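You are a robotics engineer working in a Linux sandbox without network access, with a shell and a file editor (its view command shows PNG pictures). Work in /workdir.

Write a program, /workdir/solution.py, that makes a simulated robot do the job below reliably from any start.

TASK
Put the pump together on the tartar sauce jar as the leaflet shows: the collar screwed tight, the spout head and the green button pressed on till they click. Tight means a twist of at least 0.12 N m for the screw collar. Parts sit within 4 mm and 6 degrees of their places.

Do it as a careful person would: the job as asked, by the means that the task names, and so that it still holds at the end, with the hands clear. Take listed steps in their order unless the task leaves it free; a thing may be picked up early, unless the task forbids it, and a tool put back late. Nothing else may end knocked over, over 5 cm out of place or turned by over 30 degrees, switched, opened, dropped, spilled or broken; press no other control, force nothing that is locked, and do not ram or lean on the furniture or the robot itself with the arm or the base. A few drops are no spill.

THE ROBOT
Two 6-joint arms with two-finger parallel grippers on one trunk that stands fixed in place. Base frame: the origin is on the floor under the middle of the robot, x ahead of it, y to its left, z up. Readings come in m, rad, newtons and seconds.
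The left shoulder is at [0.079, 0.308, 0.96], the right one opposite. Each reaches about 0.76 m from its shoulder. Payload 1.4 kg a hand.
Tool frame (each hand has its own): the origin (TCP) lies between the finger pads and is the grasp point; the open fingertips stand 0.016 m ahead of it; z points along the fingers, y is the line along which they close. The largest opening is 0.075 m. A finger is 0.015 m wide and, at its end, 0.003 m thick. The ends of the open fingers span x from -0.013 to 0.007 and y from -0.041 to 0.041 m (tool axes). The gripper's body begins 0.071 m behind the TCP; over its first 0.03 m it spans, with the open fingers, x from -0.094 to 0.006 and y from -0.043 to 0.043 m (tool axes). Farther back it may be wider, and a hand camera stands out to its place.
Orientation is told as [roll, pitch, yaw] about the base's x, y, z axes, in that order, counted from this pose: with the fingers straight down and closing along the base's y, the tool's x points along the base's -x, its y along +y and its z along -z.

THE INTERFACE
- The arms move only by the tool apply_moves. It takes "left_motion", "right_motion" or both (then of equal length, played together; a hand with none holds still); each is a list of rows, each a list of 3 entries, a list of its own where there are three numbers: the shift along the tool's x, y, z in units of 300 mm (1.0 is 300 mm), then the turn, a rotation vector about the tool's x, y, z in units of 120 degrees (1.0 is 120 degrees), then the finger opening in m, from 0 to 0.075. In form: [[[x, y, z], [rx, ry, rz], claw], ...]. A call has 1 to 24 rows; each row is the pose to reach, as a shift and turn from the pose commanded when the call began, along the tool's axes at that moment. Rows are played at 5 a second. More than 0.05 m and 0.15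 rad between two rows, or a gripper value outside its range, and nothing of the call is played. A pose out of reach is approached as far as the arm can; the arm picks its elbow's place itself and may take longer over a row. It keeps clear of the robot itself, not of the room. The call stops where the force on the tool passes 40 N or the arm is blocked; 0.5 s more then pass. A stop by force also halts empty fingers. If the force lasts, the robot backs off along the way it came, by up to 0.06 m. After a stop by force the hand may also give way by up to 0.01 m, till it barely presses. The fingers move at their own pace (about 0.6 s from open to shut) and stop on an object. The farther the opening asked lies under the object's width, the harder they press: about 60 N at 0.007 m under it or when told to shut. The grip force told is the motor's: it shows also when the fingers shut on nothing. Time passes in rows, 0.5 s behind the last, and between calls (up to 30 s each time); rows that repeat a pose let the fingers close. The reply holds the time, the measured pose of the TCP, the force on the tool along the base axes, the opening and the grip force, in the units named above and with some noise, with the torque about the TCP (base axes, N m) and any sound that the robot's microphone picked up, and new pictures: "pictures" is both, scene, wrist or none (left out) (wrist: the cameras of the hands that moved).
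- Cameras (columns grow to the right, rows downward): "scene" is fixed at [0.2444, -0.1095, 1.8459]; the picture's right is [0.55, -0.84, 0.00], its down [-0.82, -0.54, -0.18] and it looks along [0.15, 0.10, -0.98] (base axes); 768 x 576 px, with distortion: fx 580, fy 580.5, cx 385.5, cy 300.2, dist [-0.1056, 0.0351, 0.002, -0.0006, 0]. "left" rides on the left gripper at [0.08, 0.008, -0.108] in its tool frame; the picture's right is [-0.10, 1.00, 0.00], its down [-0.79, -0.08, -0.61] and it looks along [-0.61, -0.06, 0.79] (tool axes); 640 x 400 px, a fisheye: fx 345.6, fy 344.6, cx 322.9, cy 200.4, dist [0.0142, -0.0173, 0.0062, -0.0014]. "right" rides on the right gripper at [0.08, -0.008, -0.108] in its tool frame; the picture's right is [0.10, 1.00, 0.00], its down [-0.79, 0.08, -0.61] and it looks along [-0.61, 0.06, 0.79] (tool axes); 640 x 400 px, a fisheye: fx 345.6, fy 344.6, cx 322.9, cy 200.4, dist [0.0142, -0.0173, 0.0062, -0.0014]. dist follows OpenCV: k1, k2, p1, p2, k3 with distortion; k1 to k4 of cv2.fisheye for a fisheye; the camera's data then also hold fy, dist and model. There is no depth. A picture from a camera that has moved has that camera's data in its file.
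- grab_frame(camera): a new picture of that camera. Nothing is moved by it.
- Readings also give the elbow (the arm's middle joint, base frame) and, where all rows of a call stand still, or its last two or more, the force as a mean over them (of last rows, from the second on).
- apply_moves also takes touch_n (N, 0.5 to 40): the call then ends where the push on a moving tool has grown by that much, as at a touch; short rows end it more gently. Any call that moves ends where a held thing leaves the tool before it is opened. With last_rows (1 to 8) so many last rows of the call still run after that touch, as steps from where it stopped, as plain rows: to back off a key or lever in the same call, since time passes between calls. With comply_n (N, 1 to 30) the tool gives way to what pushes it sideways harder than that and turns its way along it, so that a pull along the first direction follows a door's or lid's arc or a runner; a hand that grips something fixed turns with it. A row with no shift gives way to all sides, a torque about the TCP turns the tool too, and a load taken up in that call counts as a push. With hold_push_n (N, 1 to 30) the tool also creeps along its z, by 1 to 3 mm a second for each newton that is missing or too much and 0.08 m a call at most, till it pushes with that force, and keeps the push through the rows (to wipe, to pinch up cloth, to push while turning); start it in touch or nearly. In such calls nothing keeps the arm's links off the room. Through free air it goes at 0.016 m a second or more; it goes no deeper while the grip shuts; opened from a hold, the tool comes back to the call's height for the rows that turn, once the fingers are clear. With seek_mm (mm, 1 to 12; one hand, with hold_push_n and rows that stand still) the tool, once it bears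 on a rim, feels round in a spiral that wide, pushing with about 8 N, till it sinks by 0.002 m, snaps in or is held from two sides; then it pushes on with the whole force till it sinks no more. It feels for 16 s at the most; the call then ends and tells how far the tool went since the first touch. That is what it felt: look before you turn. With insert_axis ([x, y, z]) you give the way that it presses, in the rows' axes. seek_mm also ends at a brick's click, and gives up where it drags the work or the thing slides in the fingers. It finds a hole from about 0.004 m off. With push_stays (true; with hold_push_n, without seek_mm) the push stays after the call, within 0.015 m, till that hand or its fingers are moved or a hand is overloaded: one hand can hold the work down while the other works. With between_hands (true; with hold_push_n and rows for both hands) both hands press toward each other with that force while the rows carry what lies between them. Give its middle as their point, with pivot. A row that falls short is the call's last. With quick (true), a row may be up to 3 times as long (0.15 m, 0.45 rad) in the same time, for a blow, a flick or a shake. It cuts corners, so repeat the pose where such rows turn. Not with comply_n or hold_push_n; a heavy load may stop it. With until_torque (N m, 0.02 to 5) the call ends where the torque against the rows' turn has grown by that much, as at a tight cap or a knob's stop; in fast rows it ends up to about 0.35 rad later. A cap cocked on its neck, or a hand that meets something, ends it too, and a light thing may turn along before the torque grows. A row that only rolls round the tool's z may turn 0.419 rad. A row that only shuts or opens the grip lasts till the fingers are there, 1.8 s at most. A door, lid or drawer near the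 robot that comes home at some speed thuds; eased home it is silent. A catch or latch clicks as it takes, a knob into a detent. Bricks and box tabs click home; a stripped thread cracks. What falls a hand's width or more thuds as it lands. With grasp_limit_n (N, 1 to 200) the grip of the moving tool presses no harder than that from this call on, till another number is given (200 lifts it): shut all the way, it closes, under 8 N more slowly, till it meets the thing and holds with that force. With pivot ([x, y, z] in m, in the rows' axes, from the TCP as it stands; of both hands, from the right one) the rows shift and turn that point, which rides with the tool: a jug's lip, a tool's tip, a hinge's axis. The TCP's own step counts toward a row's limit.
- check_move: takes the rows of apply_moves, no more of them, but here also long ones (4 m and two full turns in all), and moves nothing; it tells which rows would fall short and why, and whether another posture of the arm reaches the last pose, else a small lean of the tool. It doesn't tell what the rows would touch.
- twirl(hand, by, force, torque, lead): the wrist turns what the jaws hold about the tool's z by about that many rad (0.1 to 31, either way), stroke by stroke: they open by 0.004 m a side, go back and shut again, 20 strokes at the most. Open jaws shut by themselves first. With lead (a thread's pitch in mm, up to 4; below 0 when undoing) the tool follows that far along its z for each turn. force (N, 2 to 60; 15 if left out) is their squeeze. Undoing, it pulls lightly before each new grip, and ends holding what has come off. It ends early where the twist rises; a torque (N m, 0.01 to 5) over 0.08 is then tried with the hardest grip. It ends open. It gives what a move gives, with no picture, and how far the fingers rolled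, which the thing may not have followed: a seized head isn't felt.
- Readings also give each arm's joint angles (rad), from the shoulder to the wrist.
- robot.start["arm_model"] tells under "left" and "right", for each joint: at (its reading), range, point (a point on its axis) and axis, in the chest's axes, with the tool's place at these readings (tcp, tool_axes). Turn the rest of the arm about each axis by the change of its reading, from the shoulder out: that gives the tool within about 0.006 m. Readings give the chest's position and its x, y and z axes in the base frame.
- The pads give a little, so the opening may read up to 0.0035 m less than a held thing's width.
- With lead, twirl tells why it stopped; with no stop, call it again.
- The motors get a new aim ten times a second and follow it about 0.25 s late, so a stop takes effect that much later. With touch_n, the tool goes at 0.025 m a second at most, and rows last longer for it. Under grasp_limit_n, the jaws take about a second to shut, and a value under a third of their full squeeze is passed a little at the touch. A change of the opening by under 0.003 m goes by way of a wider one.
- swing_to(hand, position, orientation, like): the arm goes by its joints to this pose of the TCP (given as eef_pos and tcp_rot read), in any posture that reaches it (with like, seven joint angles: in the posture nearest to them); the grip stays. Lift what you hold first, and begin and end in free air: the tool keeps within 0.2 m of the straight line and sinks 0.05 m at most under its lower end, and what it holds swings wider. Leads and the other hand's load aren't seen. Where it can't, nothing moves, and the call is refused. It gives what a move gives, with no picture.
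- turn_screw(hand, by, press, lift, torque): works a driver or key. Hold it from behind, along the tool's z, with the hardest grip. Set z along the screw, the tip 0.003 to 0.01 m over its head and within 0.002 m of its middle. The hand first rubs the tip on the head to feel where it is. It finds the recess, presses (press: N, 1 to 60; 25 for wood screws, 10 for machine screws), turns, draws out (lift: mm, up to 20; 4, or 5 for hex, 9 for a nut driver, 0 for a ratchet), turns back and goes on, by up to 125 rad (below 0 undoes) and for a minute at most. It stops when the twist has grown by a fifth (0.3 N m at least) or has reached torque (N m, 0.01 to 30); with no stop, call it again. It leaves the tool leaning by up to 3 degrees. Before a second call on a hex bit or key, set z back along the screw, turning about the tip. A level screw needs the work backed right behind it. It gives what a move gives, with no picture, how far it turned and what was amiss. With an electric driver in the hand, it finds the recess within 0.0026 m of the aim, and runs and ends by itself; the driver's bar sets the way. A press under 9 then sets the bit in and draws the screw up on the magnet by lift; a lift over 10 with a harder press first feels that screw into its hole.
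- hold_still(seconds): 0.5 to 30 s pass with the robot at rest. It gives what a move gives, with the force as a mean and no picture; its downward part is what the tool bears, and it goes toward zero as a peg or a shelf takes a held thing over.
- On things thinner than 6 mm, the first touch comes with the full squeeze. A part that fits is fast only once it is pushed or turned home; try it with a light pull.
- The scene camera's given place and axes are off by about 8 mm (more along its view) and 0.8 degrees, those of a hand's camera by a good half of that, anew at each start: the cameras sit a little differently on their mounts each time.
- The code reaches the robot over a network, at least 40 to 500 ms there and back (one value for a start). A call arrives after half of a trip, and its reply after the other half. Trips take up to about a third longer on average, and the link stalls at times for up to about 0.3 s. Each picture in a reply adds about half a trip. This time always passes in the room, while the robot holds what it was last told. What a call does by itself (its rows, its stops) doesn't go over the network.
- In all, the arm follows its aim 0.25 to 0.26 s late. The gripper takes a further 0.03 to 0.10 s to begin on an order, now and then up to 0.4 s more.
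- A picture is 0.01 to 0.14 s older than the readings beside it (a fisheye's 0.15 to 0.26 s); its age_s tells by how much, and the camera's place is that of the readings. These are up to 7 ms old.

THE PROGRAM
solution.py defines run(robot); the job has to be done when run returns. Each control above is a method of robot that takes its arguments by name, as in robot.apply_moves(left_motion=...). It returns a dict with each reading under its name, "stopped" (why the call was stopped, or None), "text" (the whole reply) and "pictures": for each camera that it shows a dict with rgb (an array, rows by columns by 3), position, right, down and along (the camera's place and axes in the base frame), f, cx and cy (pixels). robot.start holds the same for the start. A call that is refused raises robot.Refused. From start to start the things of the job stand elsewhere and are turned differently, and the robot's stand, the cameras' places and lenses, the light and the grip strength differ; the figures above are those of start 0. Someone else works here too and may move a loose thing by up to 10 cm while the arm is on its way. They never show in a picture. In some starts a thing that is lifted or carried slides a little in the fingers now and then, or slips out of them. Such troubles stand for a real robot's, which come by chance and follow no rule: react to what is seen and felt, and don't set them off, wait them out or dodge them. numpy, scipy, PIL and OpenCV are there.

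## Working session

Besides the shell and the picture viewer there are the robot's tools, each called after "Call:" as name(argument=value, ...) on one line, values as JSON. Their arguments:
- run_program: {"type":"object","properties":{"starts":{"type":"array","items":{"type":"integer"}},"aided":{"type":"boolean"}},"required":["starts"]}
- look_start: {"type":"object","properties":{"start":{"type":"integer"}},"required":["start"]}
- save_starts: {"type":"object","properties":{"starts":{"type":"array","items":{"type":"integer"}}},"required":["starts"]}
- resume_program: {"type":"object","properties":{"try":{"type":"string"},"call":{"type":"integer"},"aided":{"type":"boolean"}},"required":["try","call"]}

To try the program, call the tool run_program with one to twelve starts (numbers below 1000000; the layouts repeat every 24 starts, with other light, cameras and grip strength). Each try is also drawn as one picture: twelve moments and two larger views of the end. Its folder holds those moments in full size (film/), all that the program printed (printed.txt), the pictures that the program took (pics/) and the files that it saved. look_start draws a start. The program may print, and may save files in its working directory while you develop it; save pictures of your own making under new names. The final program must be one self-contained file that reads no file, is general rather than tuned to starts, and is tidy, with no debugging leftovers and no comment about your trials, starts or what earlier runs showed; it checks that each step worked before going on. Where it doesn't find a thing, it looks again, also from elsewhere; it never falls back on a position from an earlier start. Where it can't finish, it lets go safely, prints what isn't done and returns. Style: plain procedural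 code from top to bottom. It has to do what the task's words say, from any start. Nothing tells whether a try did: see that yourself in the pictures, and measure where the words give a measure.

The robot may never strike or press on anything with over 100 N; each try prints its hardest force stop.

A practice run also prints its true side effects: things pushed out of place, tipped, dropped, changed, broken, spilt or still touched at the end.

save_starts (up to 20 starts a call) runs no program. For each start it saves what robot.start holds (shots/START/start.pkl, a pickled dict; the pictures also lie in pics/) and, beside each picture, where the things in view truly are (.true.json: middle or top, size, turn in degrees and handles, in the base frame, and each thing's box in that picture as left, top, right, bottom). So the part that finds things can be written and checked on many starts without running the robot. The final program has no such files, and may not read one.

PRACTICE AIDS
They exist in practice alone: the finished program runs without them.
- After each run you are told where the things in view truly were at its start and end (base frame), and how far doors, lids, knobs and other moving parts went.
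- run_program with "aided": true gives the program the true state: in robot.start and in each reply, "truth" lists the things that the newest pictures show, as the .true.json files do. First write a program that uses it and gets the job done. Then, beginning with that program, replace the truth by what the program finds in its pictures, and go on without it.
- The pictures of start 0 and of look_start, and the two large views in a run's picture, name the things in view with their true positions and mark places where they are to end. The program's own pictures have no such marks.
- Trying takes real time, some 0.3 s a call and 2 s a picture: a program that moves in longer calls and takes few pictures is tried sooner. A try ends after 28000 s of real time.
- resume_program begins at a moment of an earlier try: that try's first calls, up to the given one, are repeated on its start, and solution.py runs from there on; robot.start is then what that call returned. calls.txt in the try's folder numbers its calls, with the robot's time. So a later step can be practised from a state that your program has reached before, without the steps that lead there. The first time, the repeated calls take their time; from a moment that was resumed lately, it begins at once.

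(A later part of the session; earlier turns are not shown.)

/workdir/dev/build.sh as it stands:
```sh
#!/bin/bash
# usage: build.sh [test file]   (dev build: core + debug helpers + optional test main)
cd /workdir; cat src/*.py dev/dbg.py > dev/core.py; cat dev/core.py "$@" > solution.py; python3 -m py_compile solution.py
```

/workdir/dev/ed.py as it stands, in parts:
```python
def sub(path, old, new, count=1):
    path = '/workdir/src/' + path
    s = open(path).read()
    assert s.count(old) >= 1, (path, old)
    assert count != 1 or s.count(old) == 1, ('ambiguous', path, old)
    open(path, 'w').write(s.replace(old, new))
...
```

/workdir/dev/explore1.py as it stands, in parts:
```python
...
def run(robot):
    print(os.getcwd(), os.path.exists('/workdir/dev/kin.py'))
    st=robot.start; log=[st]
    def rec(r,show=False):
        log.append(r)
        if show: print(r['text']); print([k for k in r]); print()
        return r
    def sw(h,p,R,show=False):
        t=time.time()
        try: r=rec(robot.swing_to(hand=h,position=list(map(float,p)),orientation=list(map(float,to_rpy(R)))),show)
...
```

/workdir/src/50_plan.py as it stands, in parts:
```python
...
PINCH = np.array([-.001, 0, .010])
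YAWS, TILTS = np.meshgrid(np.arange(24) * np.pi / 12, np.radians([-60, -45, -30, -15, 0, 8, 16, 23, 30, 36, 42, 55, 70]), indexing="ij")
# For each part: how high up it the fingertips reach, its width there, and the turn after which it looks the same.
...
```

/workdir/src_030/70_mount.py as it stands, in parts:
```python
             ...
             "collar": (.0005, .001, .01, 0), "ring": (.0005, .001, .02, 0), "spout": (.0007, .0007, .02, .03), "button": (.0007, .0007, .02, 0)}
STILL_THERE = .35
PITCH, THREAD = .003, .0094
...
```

```bash
cd /workdir; cat dev/ed.py; python3 - <<'E'
import sys; sys.path.insert(0,'/workdir/dev')
from ed import *
sub('50_plan.py','[-60, -45, -30, -15, 0, 8, 16, 23, 30, 36, 42, 55, 70]','[-80, -60, -45, -30, -15, 0, 8, 16, 23, 30, 36, 42, 55, 70, 90]')
sub('70_mount.py','STILL_THERE = .35','STILL_THERE = .4')
E
dev/build.sh dev/t_job.py; cd dev; (timeout 250 python3 mc.py plunger,spring $(seq 0 11) > /tmp/a.txt 2>&1 &  timeout 250 python3 mc.py barrel,spout $(seq 0 11) > /tmp/b.txt 2>&1; wait); cat /tmp/a.txt /tmp/b.txt | cut -c1-170
```

```text
def sub(path, old, new, count=1):
    path = '/workdir/src/' + path
    s = open(path).read()
    assert s.count(old) >= 1, (path, old)
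    assert count != 1 or s.count(old) == 1, ('ambiguous', path, old)
    open(path, 'w').write(s.replace(old, new))
def between(path, first, last, new):
    """Replaces from the start of first up to (not including) last; last=None means the end."""
    path = '/workdir/src/' + path
    s = open(path).read()
    i = s.index(first); k = len(s) if last is None else s.index(last, i + 1)
    open(path, 'w').write(s[:i] + new + s[k:])
plunger 0 FAIL [0.52 0.11] ax -26 jar 84 linf linf linf linf linf ake the plunger to its place 7s
plunger 1 FAIL [ 0.48 -0.06] ax 11 jar 109 linf linf linf linf linf ake the plunger to its place 7s
plunger 2 FAIL [ 0.55 -0.2 ] ax 42 jar 130 linf linf linf linf linf ake the plunger to its place 7s
plunger 3 OK [ 0.49 -0.09] ax 79 jar 141 l18.7>7.0 l1.1 4s
plunger 4 OK [ 0.5  -0.24] ax -92 jar 196 r5.6 1s
plunger 6 FAIL [ 0.51 -0.04] ax -19 jar 105 linf linf linf linf linf ake the plunger to its place 6s
plunger 7 FAIL [ 0.54 -0.1 ] ax 14 jar 211 linf linf linf linf linf ake the plunger to its place 7s
plunger 8 FAIL [ 0.48 -0.1 ] ax 7 jar 133 linf linf linf linf linf ake the plunger to its place 8s
plunger 9 FAIL [ 0.53 -0.08] ax 34 jar 139 linf linf linf linf linf ake the plunger to its place 8s
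plunger 10 FAIL [ 0.53 -0.13] ax 24 jar 190 linf linf linf linf linf ake the plunger to its place 7s
plunger 11 FAIL [ 0.6  -0.14] ax 59 jar 173 linf linf linf linf linf ake the plunger to its place 7s
spring 0 OK [0.4  0.23] ax 146 jar 173 l4.9 0s
spring 1 FAIL [0.51 0.08] ax -114 jar 106 linf linf linf linf linf take the spring to its place 6s
spring 2 OK [0.33 0.01] ax 61 jar 168 l3.5 1s
spring 3 FAIL [0.47 0.09] ax 116 jar 88 linf linf linf linf linf take the spring to its place 6s
spring 4 OK [0.3 0. ] ax 64 jar 158 l2.7 2s
spring 6 FAIL [0.34 0.1 ] ax 161 jar 125 linf linf linf linf linf take the spring to its place 6s
spring 7 OK [0.35 0.06] ax -143 jar 113 l4.0 1s
spring 8 OK [0.32 0.01] ax -141 jar 134 r8.7 2s
spring 9 OK [0.5 0.2] ax 91 jar 199 l2.6 1s
spring 10 OK [0.32 0.08] ax -130 jar 118 l5.9 1s
spring 11 OK [0.55 0.35] ax -121 jar 420 l4.3 0s
barrel 0 FAIL [0.41 0.29] ax 170 jar 232 linf linf linf linf linf take the barrel to its place 5s
barrel 1 OK [0.42 0.12] ax 7 jar 90 l18.4>7.3 l0.5 2s
barrel 2 OK [ 0.38 -0.  ] ax 170 jar 132 r24.2>7.8 r0.6 2s
barrel 3 OK [0.45 0.27] ax 177 jar 256 l5.3 1s
barrel 4 OK [0.46 0.19] ax -142 jar 248 l2.0 l3.5 he fingers missed the barrel 2s
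barrel 5 FAIL [0.57 0.04] ax -39 jar 155 linf linf linf linf linf take the barrel to its place 5s
barrel 6 OK [0.39 0.18] ax -9 jar 189 l18.3>8.4 l0.6 2s
barrel 7 OK [0.42 0.29] ax 107 jar 198 l4.6 1s
barrel 8 FAIL [0.36 0.14] ax -168 jar 147 linf linf linf linf linf take the barrel to its place 6s
barrel 9 OK [0.44 0.2 ] ax -39 jar 188 l17.9>8.1 l0.7 spring 2s
barrel 10 FAIL [0.58 0.08] ax 24 jar 171 linf linf linf linf linf take the barrel to its place 5s
barrel 11 FAIL [ 0.34 -0.  ] ax -72 jar 125 linf linf linf linf linf take the barrel to its place 5s
spout 0 OK [ 0.45 -0.14] ax -69 jar 202 linf>7.2 r1.9 2s
spout 1 OK [ 0.38 -0.21] ax -158 jar 243 linf>20.0 r1.7 2s
spout 2 FAIL [ 0.35 -0.4 ] ax 151 jar 309 linf linf linf linf linf  take the spout to its place 8s
spout 3 OK [ 0.34 -0.09] ax -81 jar 132 linf>8.6 r1.5 2s
spout 4 FAIL [ 0.46 -0.24] ax 59 jar 182 linf linf linf linf linf  take the spout to its place 7s
spout 6 FAIL [ 0.38 -0.16] ax 110 jar 162 he jar's label can't be seen 8s
spout 7 FAIL [ 0.71 -0.21] ax 32 jar 397 linf linf linf linf linf  take the spout to its place 8s
spout 9 FAIL [ 0.42 -0.08] ax 105 jar 101 linf linf linf linf linf  take the spout to its place 7s
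spout 10 FAIL [ 0.47 -0.12] ax 61 jar 148 linf linf linf linf linf  take the spout to its place 7s
spout 11 OK [ 0.52 -0.31] ax 149 jar 260 linf>8.0 r1.8 2s
```

```bash
cd /workdir; cat src/45_find.py
```

```text
# ---------------------------------------------------------------- finding things

CELL = .004
LEVELS = np.array([.004, .009, .017, .026, .045, .065, .09, .118])
GRID = np.stack(np.meshgrid(np.arange(.244, .8, CELL), np.arange(-.6, .6, CELL), TABLE, indexing="ij"), -1)[:, :, 0]
# How things look beside the table's wood: lightness, blueness, greenness and fine detail, and how much each varies.
# The plunger is known by its dark piston.
COLOURS = {"wood": ((0, .01, 0, -4.9), (.2, .07, .025, .5)), "board": ((-.19, .58, -.08, -5.1), (.15, .04, .025, .45)),
           "jar": ((-.3, .4, -.04, -4.4), (.45, .1, .04, .8)), "lid": ((-.12, .48, -.07, -5), (.2, .05, .025, .55)),
           "barrel": ((-.03, .34, -.05, -5.1), (.2, .09, .025, .45)), "ball": ((-.16, .34, -.06, -2.95), (.18, .13, .03, .45)),
           "spring": ((-.18, .33, -.06, -2.7), (.2, .18, .03, .4)), "plunger": ((-1.15, .42, -.07, -3.6), (.3, .12, .03, .9)),
           "collar": ((-1.08, .49, -.08, -3.9), (.28, .08, .04, 1)), "ring": ((-.6, 1.38, -.12, -2.6), (.35, .22, .06, .8)),
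           "spout": ((.18, .44, -.06, -4.1), (.25, .07, .025, .65)), "button": ((-.46, .63, .45, -4.1), (.22, .15, .13, .9)),
           "leaflet": ((.1, .44, -.06, -4), (.4, .08, .03, 1.2))}
# The parts of each shape whose upper rims are looked for as well.
RIMS = {"jar": (1,), "lid": (0, 1), "barrel": (1, 2), "collar": (0,)}
UNROUND = ("jar", "lid", "spout", "pump board", "spout board")
TUMBLERS = ("lid", "barrel", "plunger", "collar", "spout", "button")
LEAST_SCORE, GOOD_SCORE = .14, .33


def colour_picture(view):
    """The view in the terms of COLOURS."""
    if "colours" not in view:
        logs = np.log(cv2.GaussianBlur(view["rgb"].astype(np.float32), (0, 0), .8) + 8)
        table = GRID[::4, ::4].reshape(-1, 3)
        pixels = project(view, table)
        seen = sample(logs, pixels)
        wood = (sample(view["free"], pixels) > 0) & (seen[:, 0] - seen[:, 2] > .2) & ((table - view["pose"][0]) @ view["pose"][1][:, 2] > 0)
        logs -= np.median(seen[wood], 0) if wood.sum() > 10 else (5.1, 4.9, 4.6)
        light = logs.mean(-1)
        detail = np.log(cv2.GaussianBlur(np.abs(light - cv2.medianBlur(light, 5)), (0, 0), 1.5) + .004)
        view["colours"] = np.dstack([light, logs[..., 2] - logs[..., 0], logs[..., 1] - (logs[..., 0] + logs[..., 2]) / 2, detail]).astype(np.float32)
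    return view["colours"]


def likeness(colours, name):
    mean, spread = np.float32(COLOURS[name])
    off = (colours - mean) / spread
    return (1 + np.einsum("ij,ij->i", off, off) / 8) ** -6 / spread.prod()


def floor_height(things, points):
    """The height of the table under points, or of the board that lies there, or of the lid on the jar."""
    flat, boards = points * [1, 1, 0] + UP * TABLE, [thing for thing in things if "board" in thing["kind"]]
    lids = [thing for thing in things if thing["kind"] == "lid" and thing.get("seated")]
    return TABLE + .008 * (distance(boards, flat + UP * .002, within=.01) < 0) + .1275 * (distance(lids, flat + UP * .126, within=.01) < 0)


def sight_range(view, things):
    """How far the view reaches at each pixel before the robot or one of the things is in the way."""
    far = view["free"] * np.float32(2 if view["name"] == "scene" else .6)
    for part, (position, axes) in thing_solids([thing for thing in things if thing["kind"] in TUMBLERS + ("jar",)]):
        points, mask = position + part["points"] @ axes.T, np.zeros(far.shape, np.uint8)
        if ((points - view["pose"][0]) @ view["pose"][1][:, 2] > 0).all():
            paint_block(mask, view, points[::3])
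            far[mask > 0] = np.minimum(far[mask > 0], norm(points.mean(0) - view["pose"][0]))
    return far


def carve(views, floor, names, things, levels=LEVELS):
    """For each of the named colours, how much each cell over the floor shows it in all the views."""
    cells = (floor + levels[:, None, None, None] * UP).reshape(-1, 3).astype(np.float32)
    sums, counts = np.full((len(names), len(cells)), np.log(.1), np.float32), np.ones(len(cells), np.float32)
    for view in views:
        pose = tuple(part.astype(np.float32) for part in view["pose"])
        far, away = sight_range(view, things), norm(cells - pose[0])
        near = np.flatnonzero(((cells - pose[0]) @ pose[1][:, 2] > .08) & (away < far.max()))
        pixels = project(view, cells[near], pose)
        shown = sample(far, pixels) > away[near]
        near, colours = near[shown], sample(colour_picture(view), pixels[shown])
        wood, board = likeness(colours, "wood") * 3 + 10, likeness(colours, "board")
        for row, name in zip(sums, names):
            own = likeness(colours, name)
            row[near] += np.log(own / (own + wood + board * (name != "board")) + .04)
        counts[near] += 1
    return dict(zip(names, np.exp(sums / counts).reshape((len(names), len(levels)) + floor.shape[:2])))


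def edge_directions(colours):
    """The edges in a picture, as directions of twice their angle."""
    x, y = (cv2.Sobel(colours[..., :2], -1, k, 1 - k, scale=1 / 4) for k in (0, 1))
    return np.dstack([(x * x - y * y).sum(-1), 2 * (x * y).sum(-1)]) / ((x * x + y * y).sum(-1, keepdims=True) + .005)


def level_edges(views, cells):
    """The edges that all views agree on at the height of the cells."""
    sums, counts = np.zeros(cells.shape[:2] + (2,), np.float32), np.full(cells.shape[:2] + (1,), 1.5, np.float32)
    for view in views:
        pixels = project(view, cells).astype(np.float32)
        shown = (sample(view["free"], pixels) > 0) & (unit(view["pose"][0] - cells)[..., 2] > .25) & ((cells - view["pose"][0]) @ view["pose"][1][:, 2] > .08)
        shown = cv2.erode(np.uint8(shown), np.ones((3, 3), np.uint8))[..., None]
        fine = cv2.remap(colour_picture(view), cv2.resize(pixels, None, fx=3, fy=3), None, cv2.INTER_LINEAR)
        sums += cv2.resize(edge_directions(fine), cells.shape[1::-1], interpolation=cv2.INTER_AREA) * shown
        counts += shown
    return sums / counts


def rim_score(part, pose, field):
    """How well the upper rim of a thing's part lies on the edges, with the thing over each cell."""
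    on_top = part["points"][:, 2] > part["high"] - .0001
    cells, twice = part["points"][on_top] @ pose[1].T / CELL, 2 * np.arctan2(*(part["along"][on_top] @ pose[1].T).T[1::-1])
    ticks = np.arange(-20, 21)
    marks = np.maximum(1 - np.abs(ticks - cells[:, :2, None]), 0)
    kernels = np.einsum("pi,pj,pk->kij", marks[:, 0], marks[:, 1], -heading(twice)[:, :2] / len(twice))
    return sum(cv2.filter2D(field[..., k], -1, kernels[k], borderType=cv2.BORDER_CONSTANT) for k in (0, 1))


def find_leaflet(white):
    """The leaflet that stands behind the work, if its foot shows in a carved level, and the cells that it hides."""
    labels = cv2.connectedComponents(cv2.morphologyEx(np.uint8(cv2.blur(white, (3, 3)) > .25), cv2.MORPH_OPEN, np.ones((3, 9), np.uint8)))[1]
    mask = (labels == np.bincount(labels[-2], labels[-2] > 0).argmax()) & (labels > 0)
    columns, behind = np.flatnonzero(mask.any(0)), cv2.dilate(np.uint8(mask), np.ones((7, 9), np.uint8)) > 0
    if not 40 < len(columns) < 160:
        return [], behind
    x, y, _ = GRID[mask.argmax(0)[columns], columns].T
    slopes = np.linspace(-.25, .25, 21)
    fronts = np.median(x - slopes[:, None] * (y - y.mean()), 1)
    best = (np.abs(x - slopes[:, None] * (y - y.mean()) - fronts[:, None]) < CELL).sum(1).argmax()
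    return [dict(kind="leaflet", pose=(np.array([fronts[best], y.mean(), TABLE]), turn(-slopes[best] * UP)))], behind


def find_front(marks):
    """The table's front edge, as its slope and its x before the robot's middle: there the wood's grain ends."""
    slopes = np.linspace(-.06, .06, 13)
    fronts = np.quantile(marks[:, 0] - slopes[:, None] * marks[:, 1], .003, axis=1)
    return slopes[fronts.argmax()], fronts.max() - .005


def inland(world, points):
    """How far points lie behind the table's front edge."""
    return points[..., 0] - world["front"][0] * points[..., 1] - world["front"][1]


def attitudes(kind):
    """The ways in which a thing may rest, as poses over a point of the floor."""
    yaws = {"jar": (10, 90), "lid": (10, 90), "spout": (12, 360), "pump board": (6, 180), "spout board": (6, 180)}.get(kind, (1, 1))
    poses = [(np.zeros(3), turn(UP * np.radians(yaw))) for yaw in range(0, yaws[1], yaws[0])]
    leans = {"barrel": (.6, 1.52), "spring": (np.pi / 2,), "ring": (np.pi / 2,), "collar": (np.pi / 2,)}.get(kind, ())
    for lean in leans:
        for yaw in range(0, 180 if lean == np.pi / 2 else 360, 15):
            axes = turn(UP * np.radians(yaw)) @ turn([0, lean, 0])
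            poses.append((UP * SHAPES[kind][0]["radius"] * np.sin(lean) - axes[:, 2] * [1, 1, 0] * SHAPES[kind][0]["high"] / 2, axes))
    return poses


def guesses(kind, views, volume, floor, things):
    """The likeliest places of a thing in a carved volume, each with its "colour" score."""
    half = int(max(norm(part["middle"]) + part["size"] for part in SHAPES[kind]) / CELL) + 4
    around = np.stack(np.meshgrid(LEVELS[:len(volume)], *[np.arange(-half, half + 1) * CELL] * 2, indexing="ij"), -1)[..., [1, 2, 0]]
    cells = floor + LEVELS[:len(volume), None, None, None] * UP
    found, volume = [], volume * (distance(things, cells, within=.01) > .003)
    rims = [(SHAPES[kind][k], level_edges(views, floor + UP * SHAPES[kind][k]["high"])) for k in RIMS.get(kind, ())]
    for position, axes in attitudes(kind):
        far = distance([dict(kind=kind, pose=(position, axes))], around, within=.02)
        inside = far < 0
        beside = (far > .004) & (far < .009) & inside.any((1, 2), keepdims=True) & ~inside.any(0)
        kernel = np.float32(inside / inside.sum() - .7 * beside / beside.sum())
        score = sum(cv2.filter2D(level, -1, weights, borderType=cv2.BORDER_CONSTANT) for level, weights in zip(volume, kernel) if weights.any())
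        if axes[2, 2] < .99:
            score = score * (.6 if kind == "ring" else .9)
        elif rims:
            score = score + sum(rim_score(part, (position, axes), field) for part, field in rims) * 2 / len(rims)
        peaks = np.argwhere((score == cv2.dilate(score, np.ones((7, 7)))) & (score > .03))
        for i, k in peaks[np.argsort(-score[tuple(peaks.T)])[:12]]:
            found.append(dict(kind=kind, pose=(floor[i, k] + position, axes), colour=score[i, k]))
    kept = []
    for guess in sorted(found, key=lambda guess: -guess["colour"]):
        middle, up = middle_of(guess), guess["pose"][1][:, 2]
        peers = [other for other in kept if abs(other["pose"][1][2, 2] - up[2]) < .1]
        twins = [norm(middle_of(other) - middle) < .025 and abs(other["pose"][1][:, 2] @ up) > .9 for other in peers]
        needed = max([.5 * other["colour"] for other in kept[:1]] + [.7 * other["colour"] for other in peers[:1]], default=0)
        if len(peers) < 4 and guess["colour"] > needed and not any(twins) and distance(things, middle + UP * .012) > -.001:
            kept.append(guess)
    holders = [compose(thing["pose"], (np.array([.08, .065, .008]), np.eye(3))) for thing in things if (kind, thing["kind"]) == ("plunger", "spout board")]
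    return kept + [dict(kind=kind, pose=pose, colour=.3) for pose in holders]


def best_views(views, thing, things, count=7):
    """The views that show most of a thing, taken in turn from the different cameras."""
    ranked = {}
    for view in views:
        points = edges(thing, view["pose"][0])[0][::3]
        share = in_sight(view, points, placed(thing_solids(things) + view["solids"]))[1].mean()
        if share > .15:
            ranked.setdefault(view["name"], []).append((-share * view["f"] / norm(middle_of(thing) - view["pose"][0]), view))
    ranked = [(worth / (1 + k), view) for own in ranked.values() for k, (worth, view) in enumerate(sorted(own, key=lambda pair: pair[0]))]
    return [view for _, view in sorted(ranked, key=lambda pair: pair[0])[:count]]


def tipped(guess, downhill, lean):
    """The guess leaning that way from a board's edge, with its lowest point on the table."""
    tip = turn(np.cross(UP, downhill) * lean)
    pose = middle_of(guess) + tip @ (guess["pose"][0] - middle_of(guess)), tip @ guess["pose"][1]
    return dict(guess, pose=raised(pose, TABLE - edges(dict(guess, pose=pose), UP * 9)[0][:, 2].min()))


def refine(guess, views, things):
    """The guess fitted to the views: as it is, or else tilted, as on the edge of a board."""
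    kind, views, guess = guess["kind"], best_views(views, guess, things), dict(guess, score=0.0)
    size, twist, upright = SHAPES[kind][0]["size"], .06 * (kind in UNROUND), lean_of(guess["pose"][1]) < .1
    if not views:
        return guess
    if kind == "ball":
        fit([guess], [freedom(.001, .001, .0003, 0, 0, 0)], views, things)
        return dict(guess, score=guess["colour"] * .7)
    spokes, tries = heading(np.arange(24) * np.pi / 12), []
    low = floor_height(things, middle_of(guess) + spokes * size) < TABLE + .004
    if upright and 0 < low.mean() < 1 and kind not in ("jar", "pump board", "spout board"):
        tries = [tipped(guess, unit(spokes[low].mean(0)), np.arcsin(min(.008 / size / share, .7))) for share in (.9, 1.25, 1.7)]
    if upright:
        fit([guess], [freedom(.003, .003, .0004, .003, .03 * (kind == "spout") + .003, twist, axes=guess["pose"][1])], views, things, .007)
    else:
        tries = [dict(guess)]
    for tilted in tries:
        lean, about = min(.0015 / size, .08) + .05 * (not upright), middle_of(tilted) - tilted["pose"][0]
        fit([tilted], [freedom(.003, .003, .0015, lean, lean, twist if upright else .1, about=about)], views, things, .008)
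    return max([guess] + tries, key=lambda found: found["score"] + .02 * (found is guess))


def outline_score(kind, poses, views):
    """How well a thing's rims and its outline lie on the edges in the views, at each of many poses, and how low it then reaches."""
    marks = [np.c_[part["points"], part["along"], np.zeros(len(part["points"]))][::3] for part in SHAPES[kind]]
    for part in [part for part in SHAPES[kind] if not part["half"].any()]:
        heights = np.linspace(part["low"], part["high"], 2 * int((part["high"] - part["low"]) / .008) + 1)[1::2]
        marks += [np.r_[spot(part["pose"], height), part["pose"][1][:, 2], side * part["radius"]] for height in heights for side in (-1, 1)]
    marks, total = np.vstack(marks), 0
    points, along = poses[0][:, None] + marks[:, :3] @ back(poses[1]), marks[:, 3:6] @ back(poses[1])
    for view in views:
        if "edges" not in view:
            view["edges"] = cv2.GaussianBlur(edge_directions(colour_picture(view)) * view["free"][..., None], (0, 0), 2)
        shown = points + unit(np.cross(along, points - view["pose"][0])) * marks[:, 6:]
        pixels = project(view, shown)
        twice = 2 * np.arctan2(*(project(view, shown + along * .001) - pixels).T).T
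        total -= (sample(view["edges"], pixels) * heading(twice)[..., :2]).sum(-1).mean(-1)
    return total / len(views), (points[..., 2] - np.abs(marks[:, 6]) * norm(along[..., :2])).min(1)


def tumbled(guess, views, things):
    """Guesses for a thing that may have fallen any way round, with its first part about where the guess has it."""
    kind, views, picker = guess["kind"], best_views(views, guess, things, 5), np.random.default_rng(2)
    if not views:
        return []
    points, origin = np.vstack([part["points"] for part in SHAPES[kind]]), (-SHAPES[kind][0]["middle"], np.eye(3))
    steps = np.r_[1, 1, 1, 2 / np.sqrt((np.cross(np.eye(3)[:, None], points + origin[0]) ** 2).sum(-1).mean(1))]
    shifts = picker.normal(size=(3000, 3)) * .003 + UP * picker.exponential(.008, (3000, 1))
    poses = middle_of(guess) + shifts, Rotation.from_quat(picker.normal(size=(3000, 4))).as_matrix()
    for spread, count in ((.005, 20), (.004, 14), (.003, 10), (.002, 8), (.001, 5), (0, 3)):
        scores, lowest = outline_score(kind, compose(poses, origin), views)
        worth, best = scores - 20 * np.maximum(TABLE - .001 - lowest, 0), []
        for _ in range(count):
            best.append(worth.argmax())
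            worth[((poses[1] * poses[1][best[-1]]).sum(1) > .9)[:, 0 if kind == "spout" else 2:].all(1)] -= 1
        changes = picker.normal(size=(count, 100, 6)) * spread * steps * np.linspace(0, 1, 100)[:, None] ** .3
        poses = compose((poses[0][best].repeat(100, 0), poses[1][best].repeat(100, 0)), nudge(SAME, changes.reshape(-1, 6)))
    return [dict(guess, pose=compose((poses[0][100 * k], poses[1][100 * k]), origin)) for k in range(count) if scores[best[k]] > .15]


def tidy_axes(thing):
    """Turns a round thing's own axes about its axis till their y is level, and takes the end of a lying spring
    that is nearer to the robot for its top."""
    (position, axes), kind = thing["pose"], thing["kind"]
    if kind in ("spring", "ring") and axes[2, 2] < .5 and axes[:2, 2] @ (position[:2] - [.06, np.copysign(.3, position[1])]) > 0:
        position, axes = 2 * middle_of(thing) - position, axes * [1, -1, -1]
    if kind not in UNROUND:
        thing["pose"] = position, turn(UP * np.arctan2(axes[1, 2], axes[0, 2])) @ turn([0, lean_of(axes) * (lean_of(axes) > .03), 0])


def find(world, kinds, views, height=None, least=LEAST_SCORE):
    """Adds a thing of each of the kinds to the known things, on the floor or at a height. Returns the kinds that didn't show."""
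    things, missing = world["things"], []
    floor = GRID + UP * height if height else GRID * [1, 1, 0] + UP * floor_height(things, GRID)[..., None]
    volumes = carve(views, floor, list({kind.split()[-1] for kind in kinds}), things, LEVELS[1:2] if "board" in kinds[0] else LEVELS)
    for kind in kinds:
        volume = volumes[kind.split()[-1]] * (~world["behind"] & (inland(world, GRID) > -.04))
        tries = guesses(kind, views, volume[:3] if kind == "plunger" else volume, floor, things)
        if "board" in kind:
            tries += [dict(guess, pose=(guess["pose"][0], guess["pose"][1] * [-1, -1, 1])) for guess in tries]
        first, tries = tries, [refine(guess, views, things) for guess in tries]
        if kind in TUMBLERS and not height and not any(guess["score"] > GOOD_SCORE and lean_of(guess["pose"][1]) < .1 for guess in tries):
            fallen = [refine(other, views, things) for guess in first[:6] for other in tumbled(guess, views, things)]
            tries += [guess for guess in fallen if guess["score"] > max(.28, *(other["score"] + .03 for other in tries))]
        best = max(tries, key=lambda guess: guess["score"] + guess["colour"] / 2, default=None)
        note("find", kind, [(round(t["colour"], 2), round(t["score"], 2), round(np.degrees(lean_of(t["pose"][1])))) for t in tries], best and best["pose"][0] * 1e3)  #DBG
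        if best and min(best["score"], best["colour"] / .55) > least:
            tidy_axes(best)
            things.append(best)
        else:
            missing.append(kind)
    return missing


def survey(world, views):
    """Finds the leaflet, the boards, the jar and the parts in the views of the look round."""
    world["front"] = find_front(world["marks"])
    leaflets, world["behind"] = find_leaflet(carve(views, GRID, ["leaflet"], [], LEVELS[:1])["leaflet"][0])
    choices = [list(leaflets), list(leaflets)]
    for world["things"], boards in zip(choices, (["pump board", "spout board"], ["spout board", "pump board"])):
        find(world, boards, views)
    world["things"] = max(choices, key=lambda things: sum(thing.get("score", 0) for thing in things))
    find(world, ["jar", "lid", "ring", "ring", "button", "spout", "spring", "barrel", "plunger", "collar", "ball"], views)


def read_label(world, views):
    """Adds what the views tell of how much print there is on each of the jar's four sides."""
    jar = named(world, "jar")
    across, height = np.meshgrid(np.arange(-.036, .037, .001), np.arange(.04, .086, .001))
    for side, seen in enumerate(jar.setdefault("print", [[], [], [], []])):
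        axes = jar["pose"][1] @ turn(UP * side * np.pi / 2)
        points = jar["pose"][0] + np.stack([across, 0 * across - .053, height], -1) @ axes.T
        for view in views:
            line = view["pose"][0] - points.mean((0, 1))
            sharpness = unit(line) @ -axes[:, 1] * view["f"] / norm(line)
            shown = in_sight(view, points[::3, ::3].reshape(-1, 3), placed(thing_solids(lying(world)) + view["solids"]))[1]
            if sharpness > 300 and shown.mean() > .5:
                grey = np.log(sample(view["rgb"], project(view, points)).mean(-1) + 15)
                marks = np.abs(cv2.GaussianBlur(grey, (0, 0), 1) - cv2.GaussianBlur(grey, (0, 0), 3))
                seen.append(np.median(marks[::3, ::3].ravel()[shown]))
```

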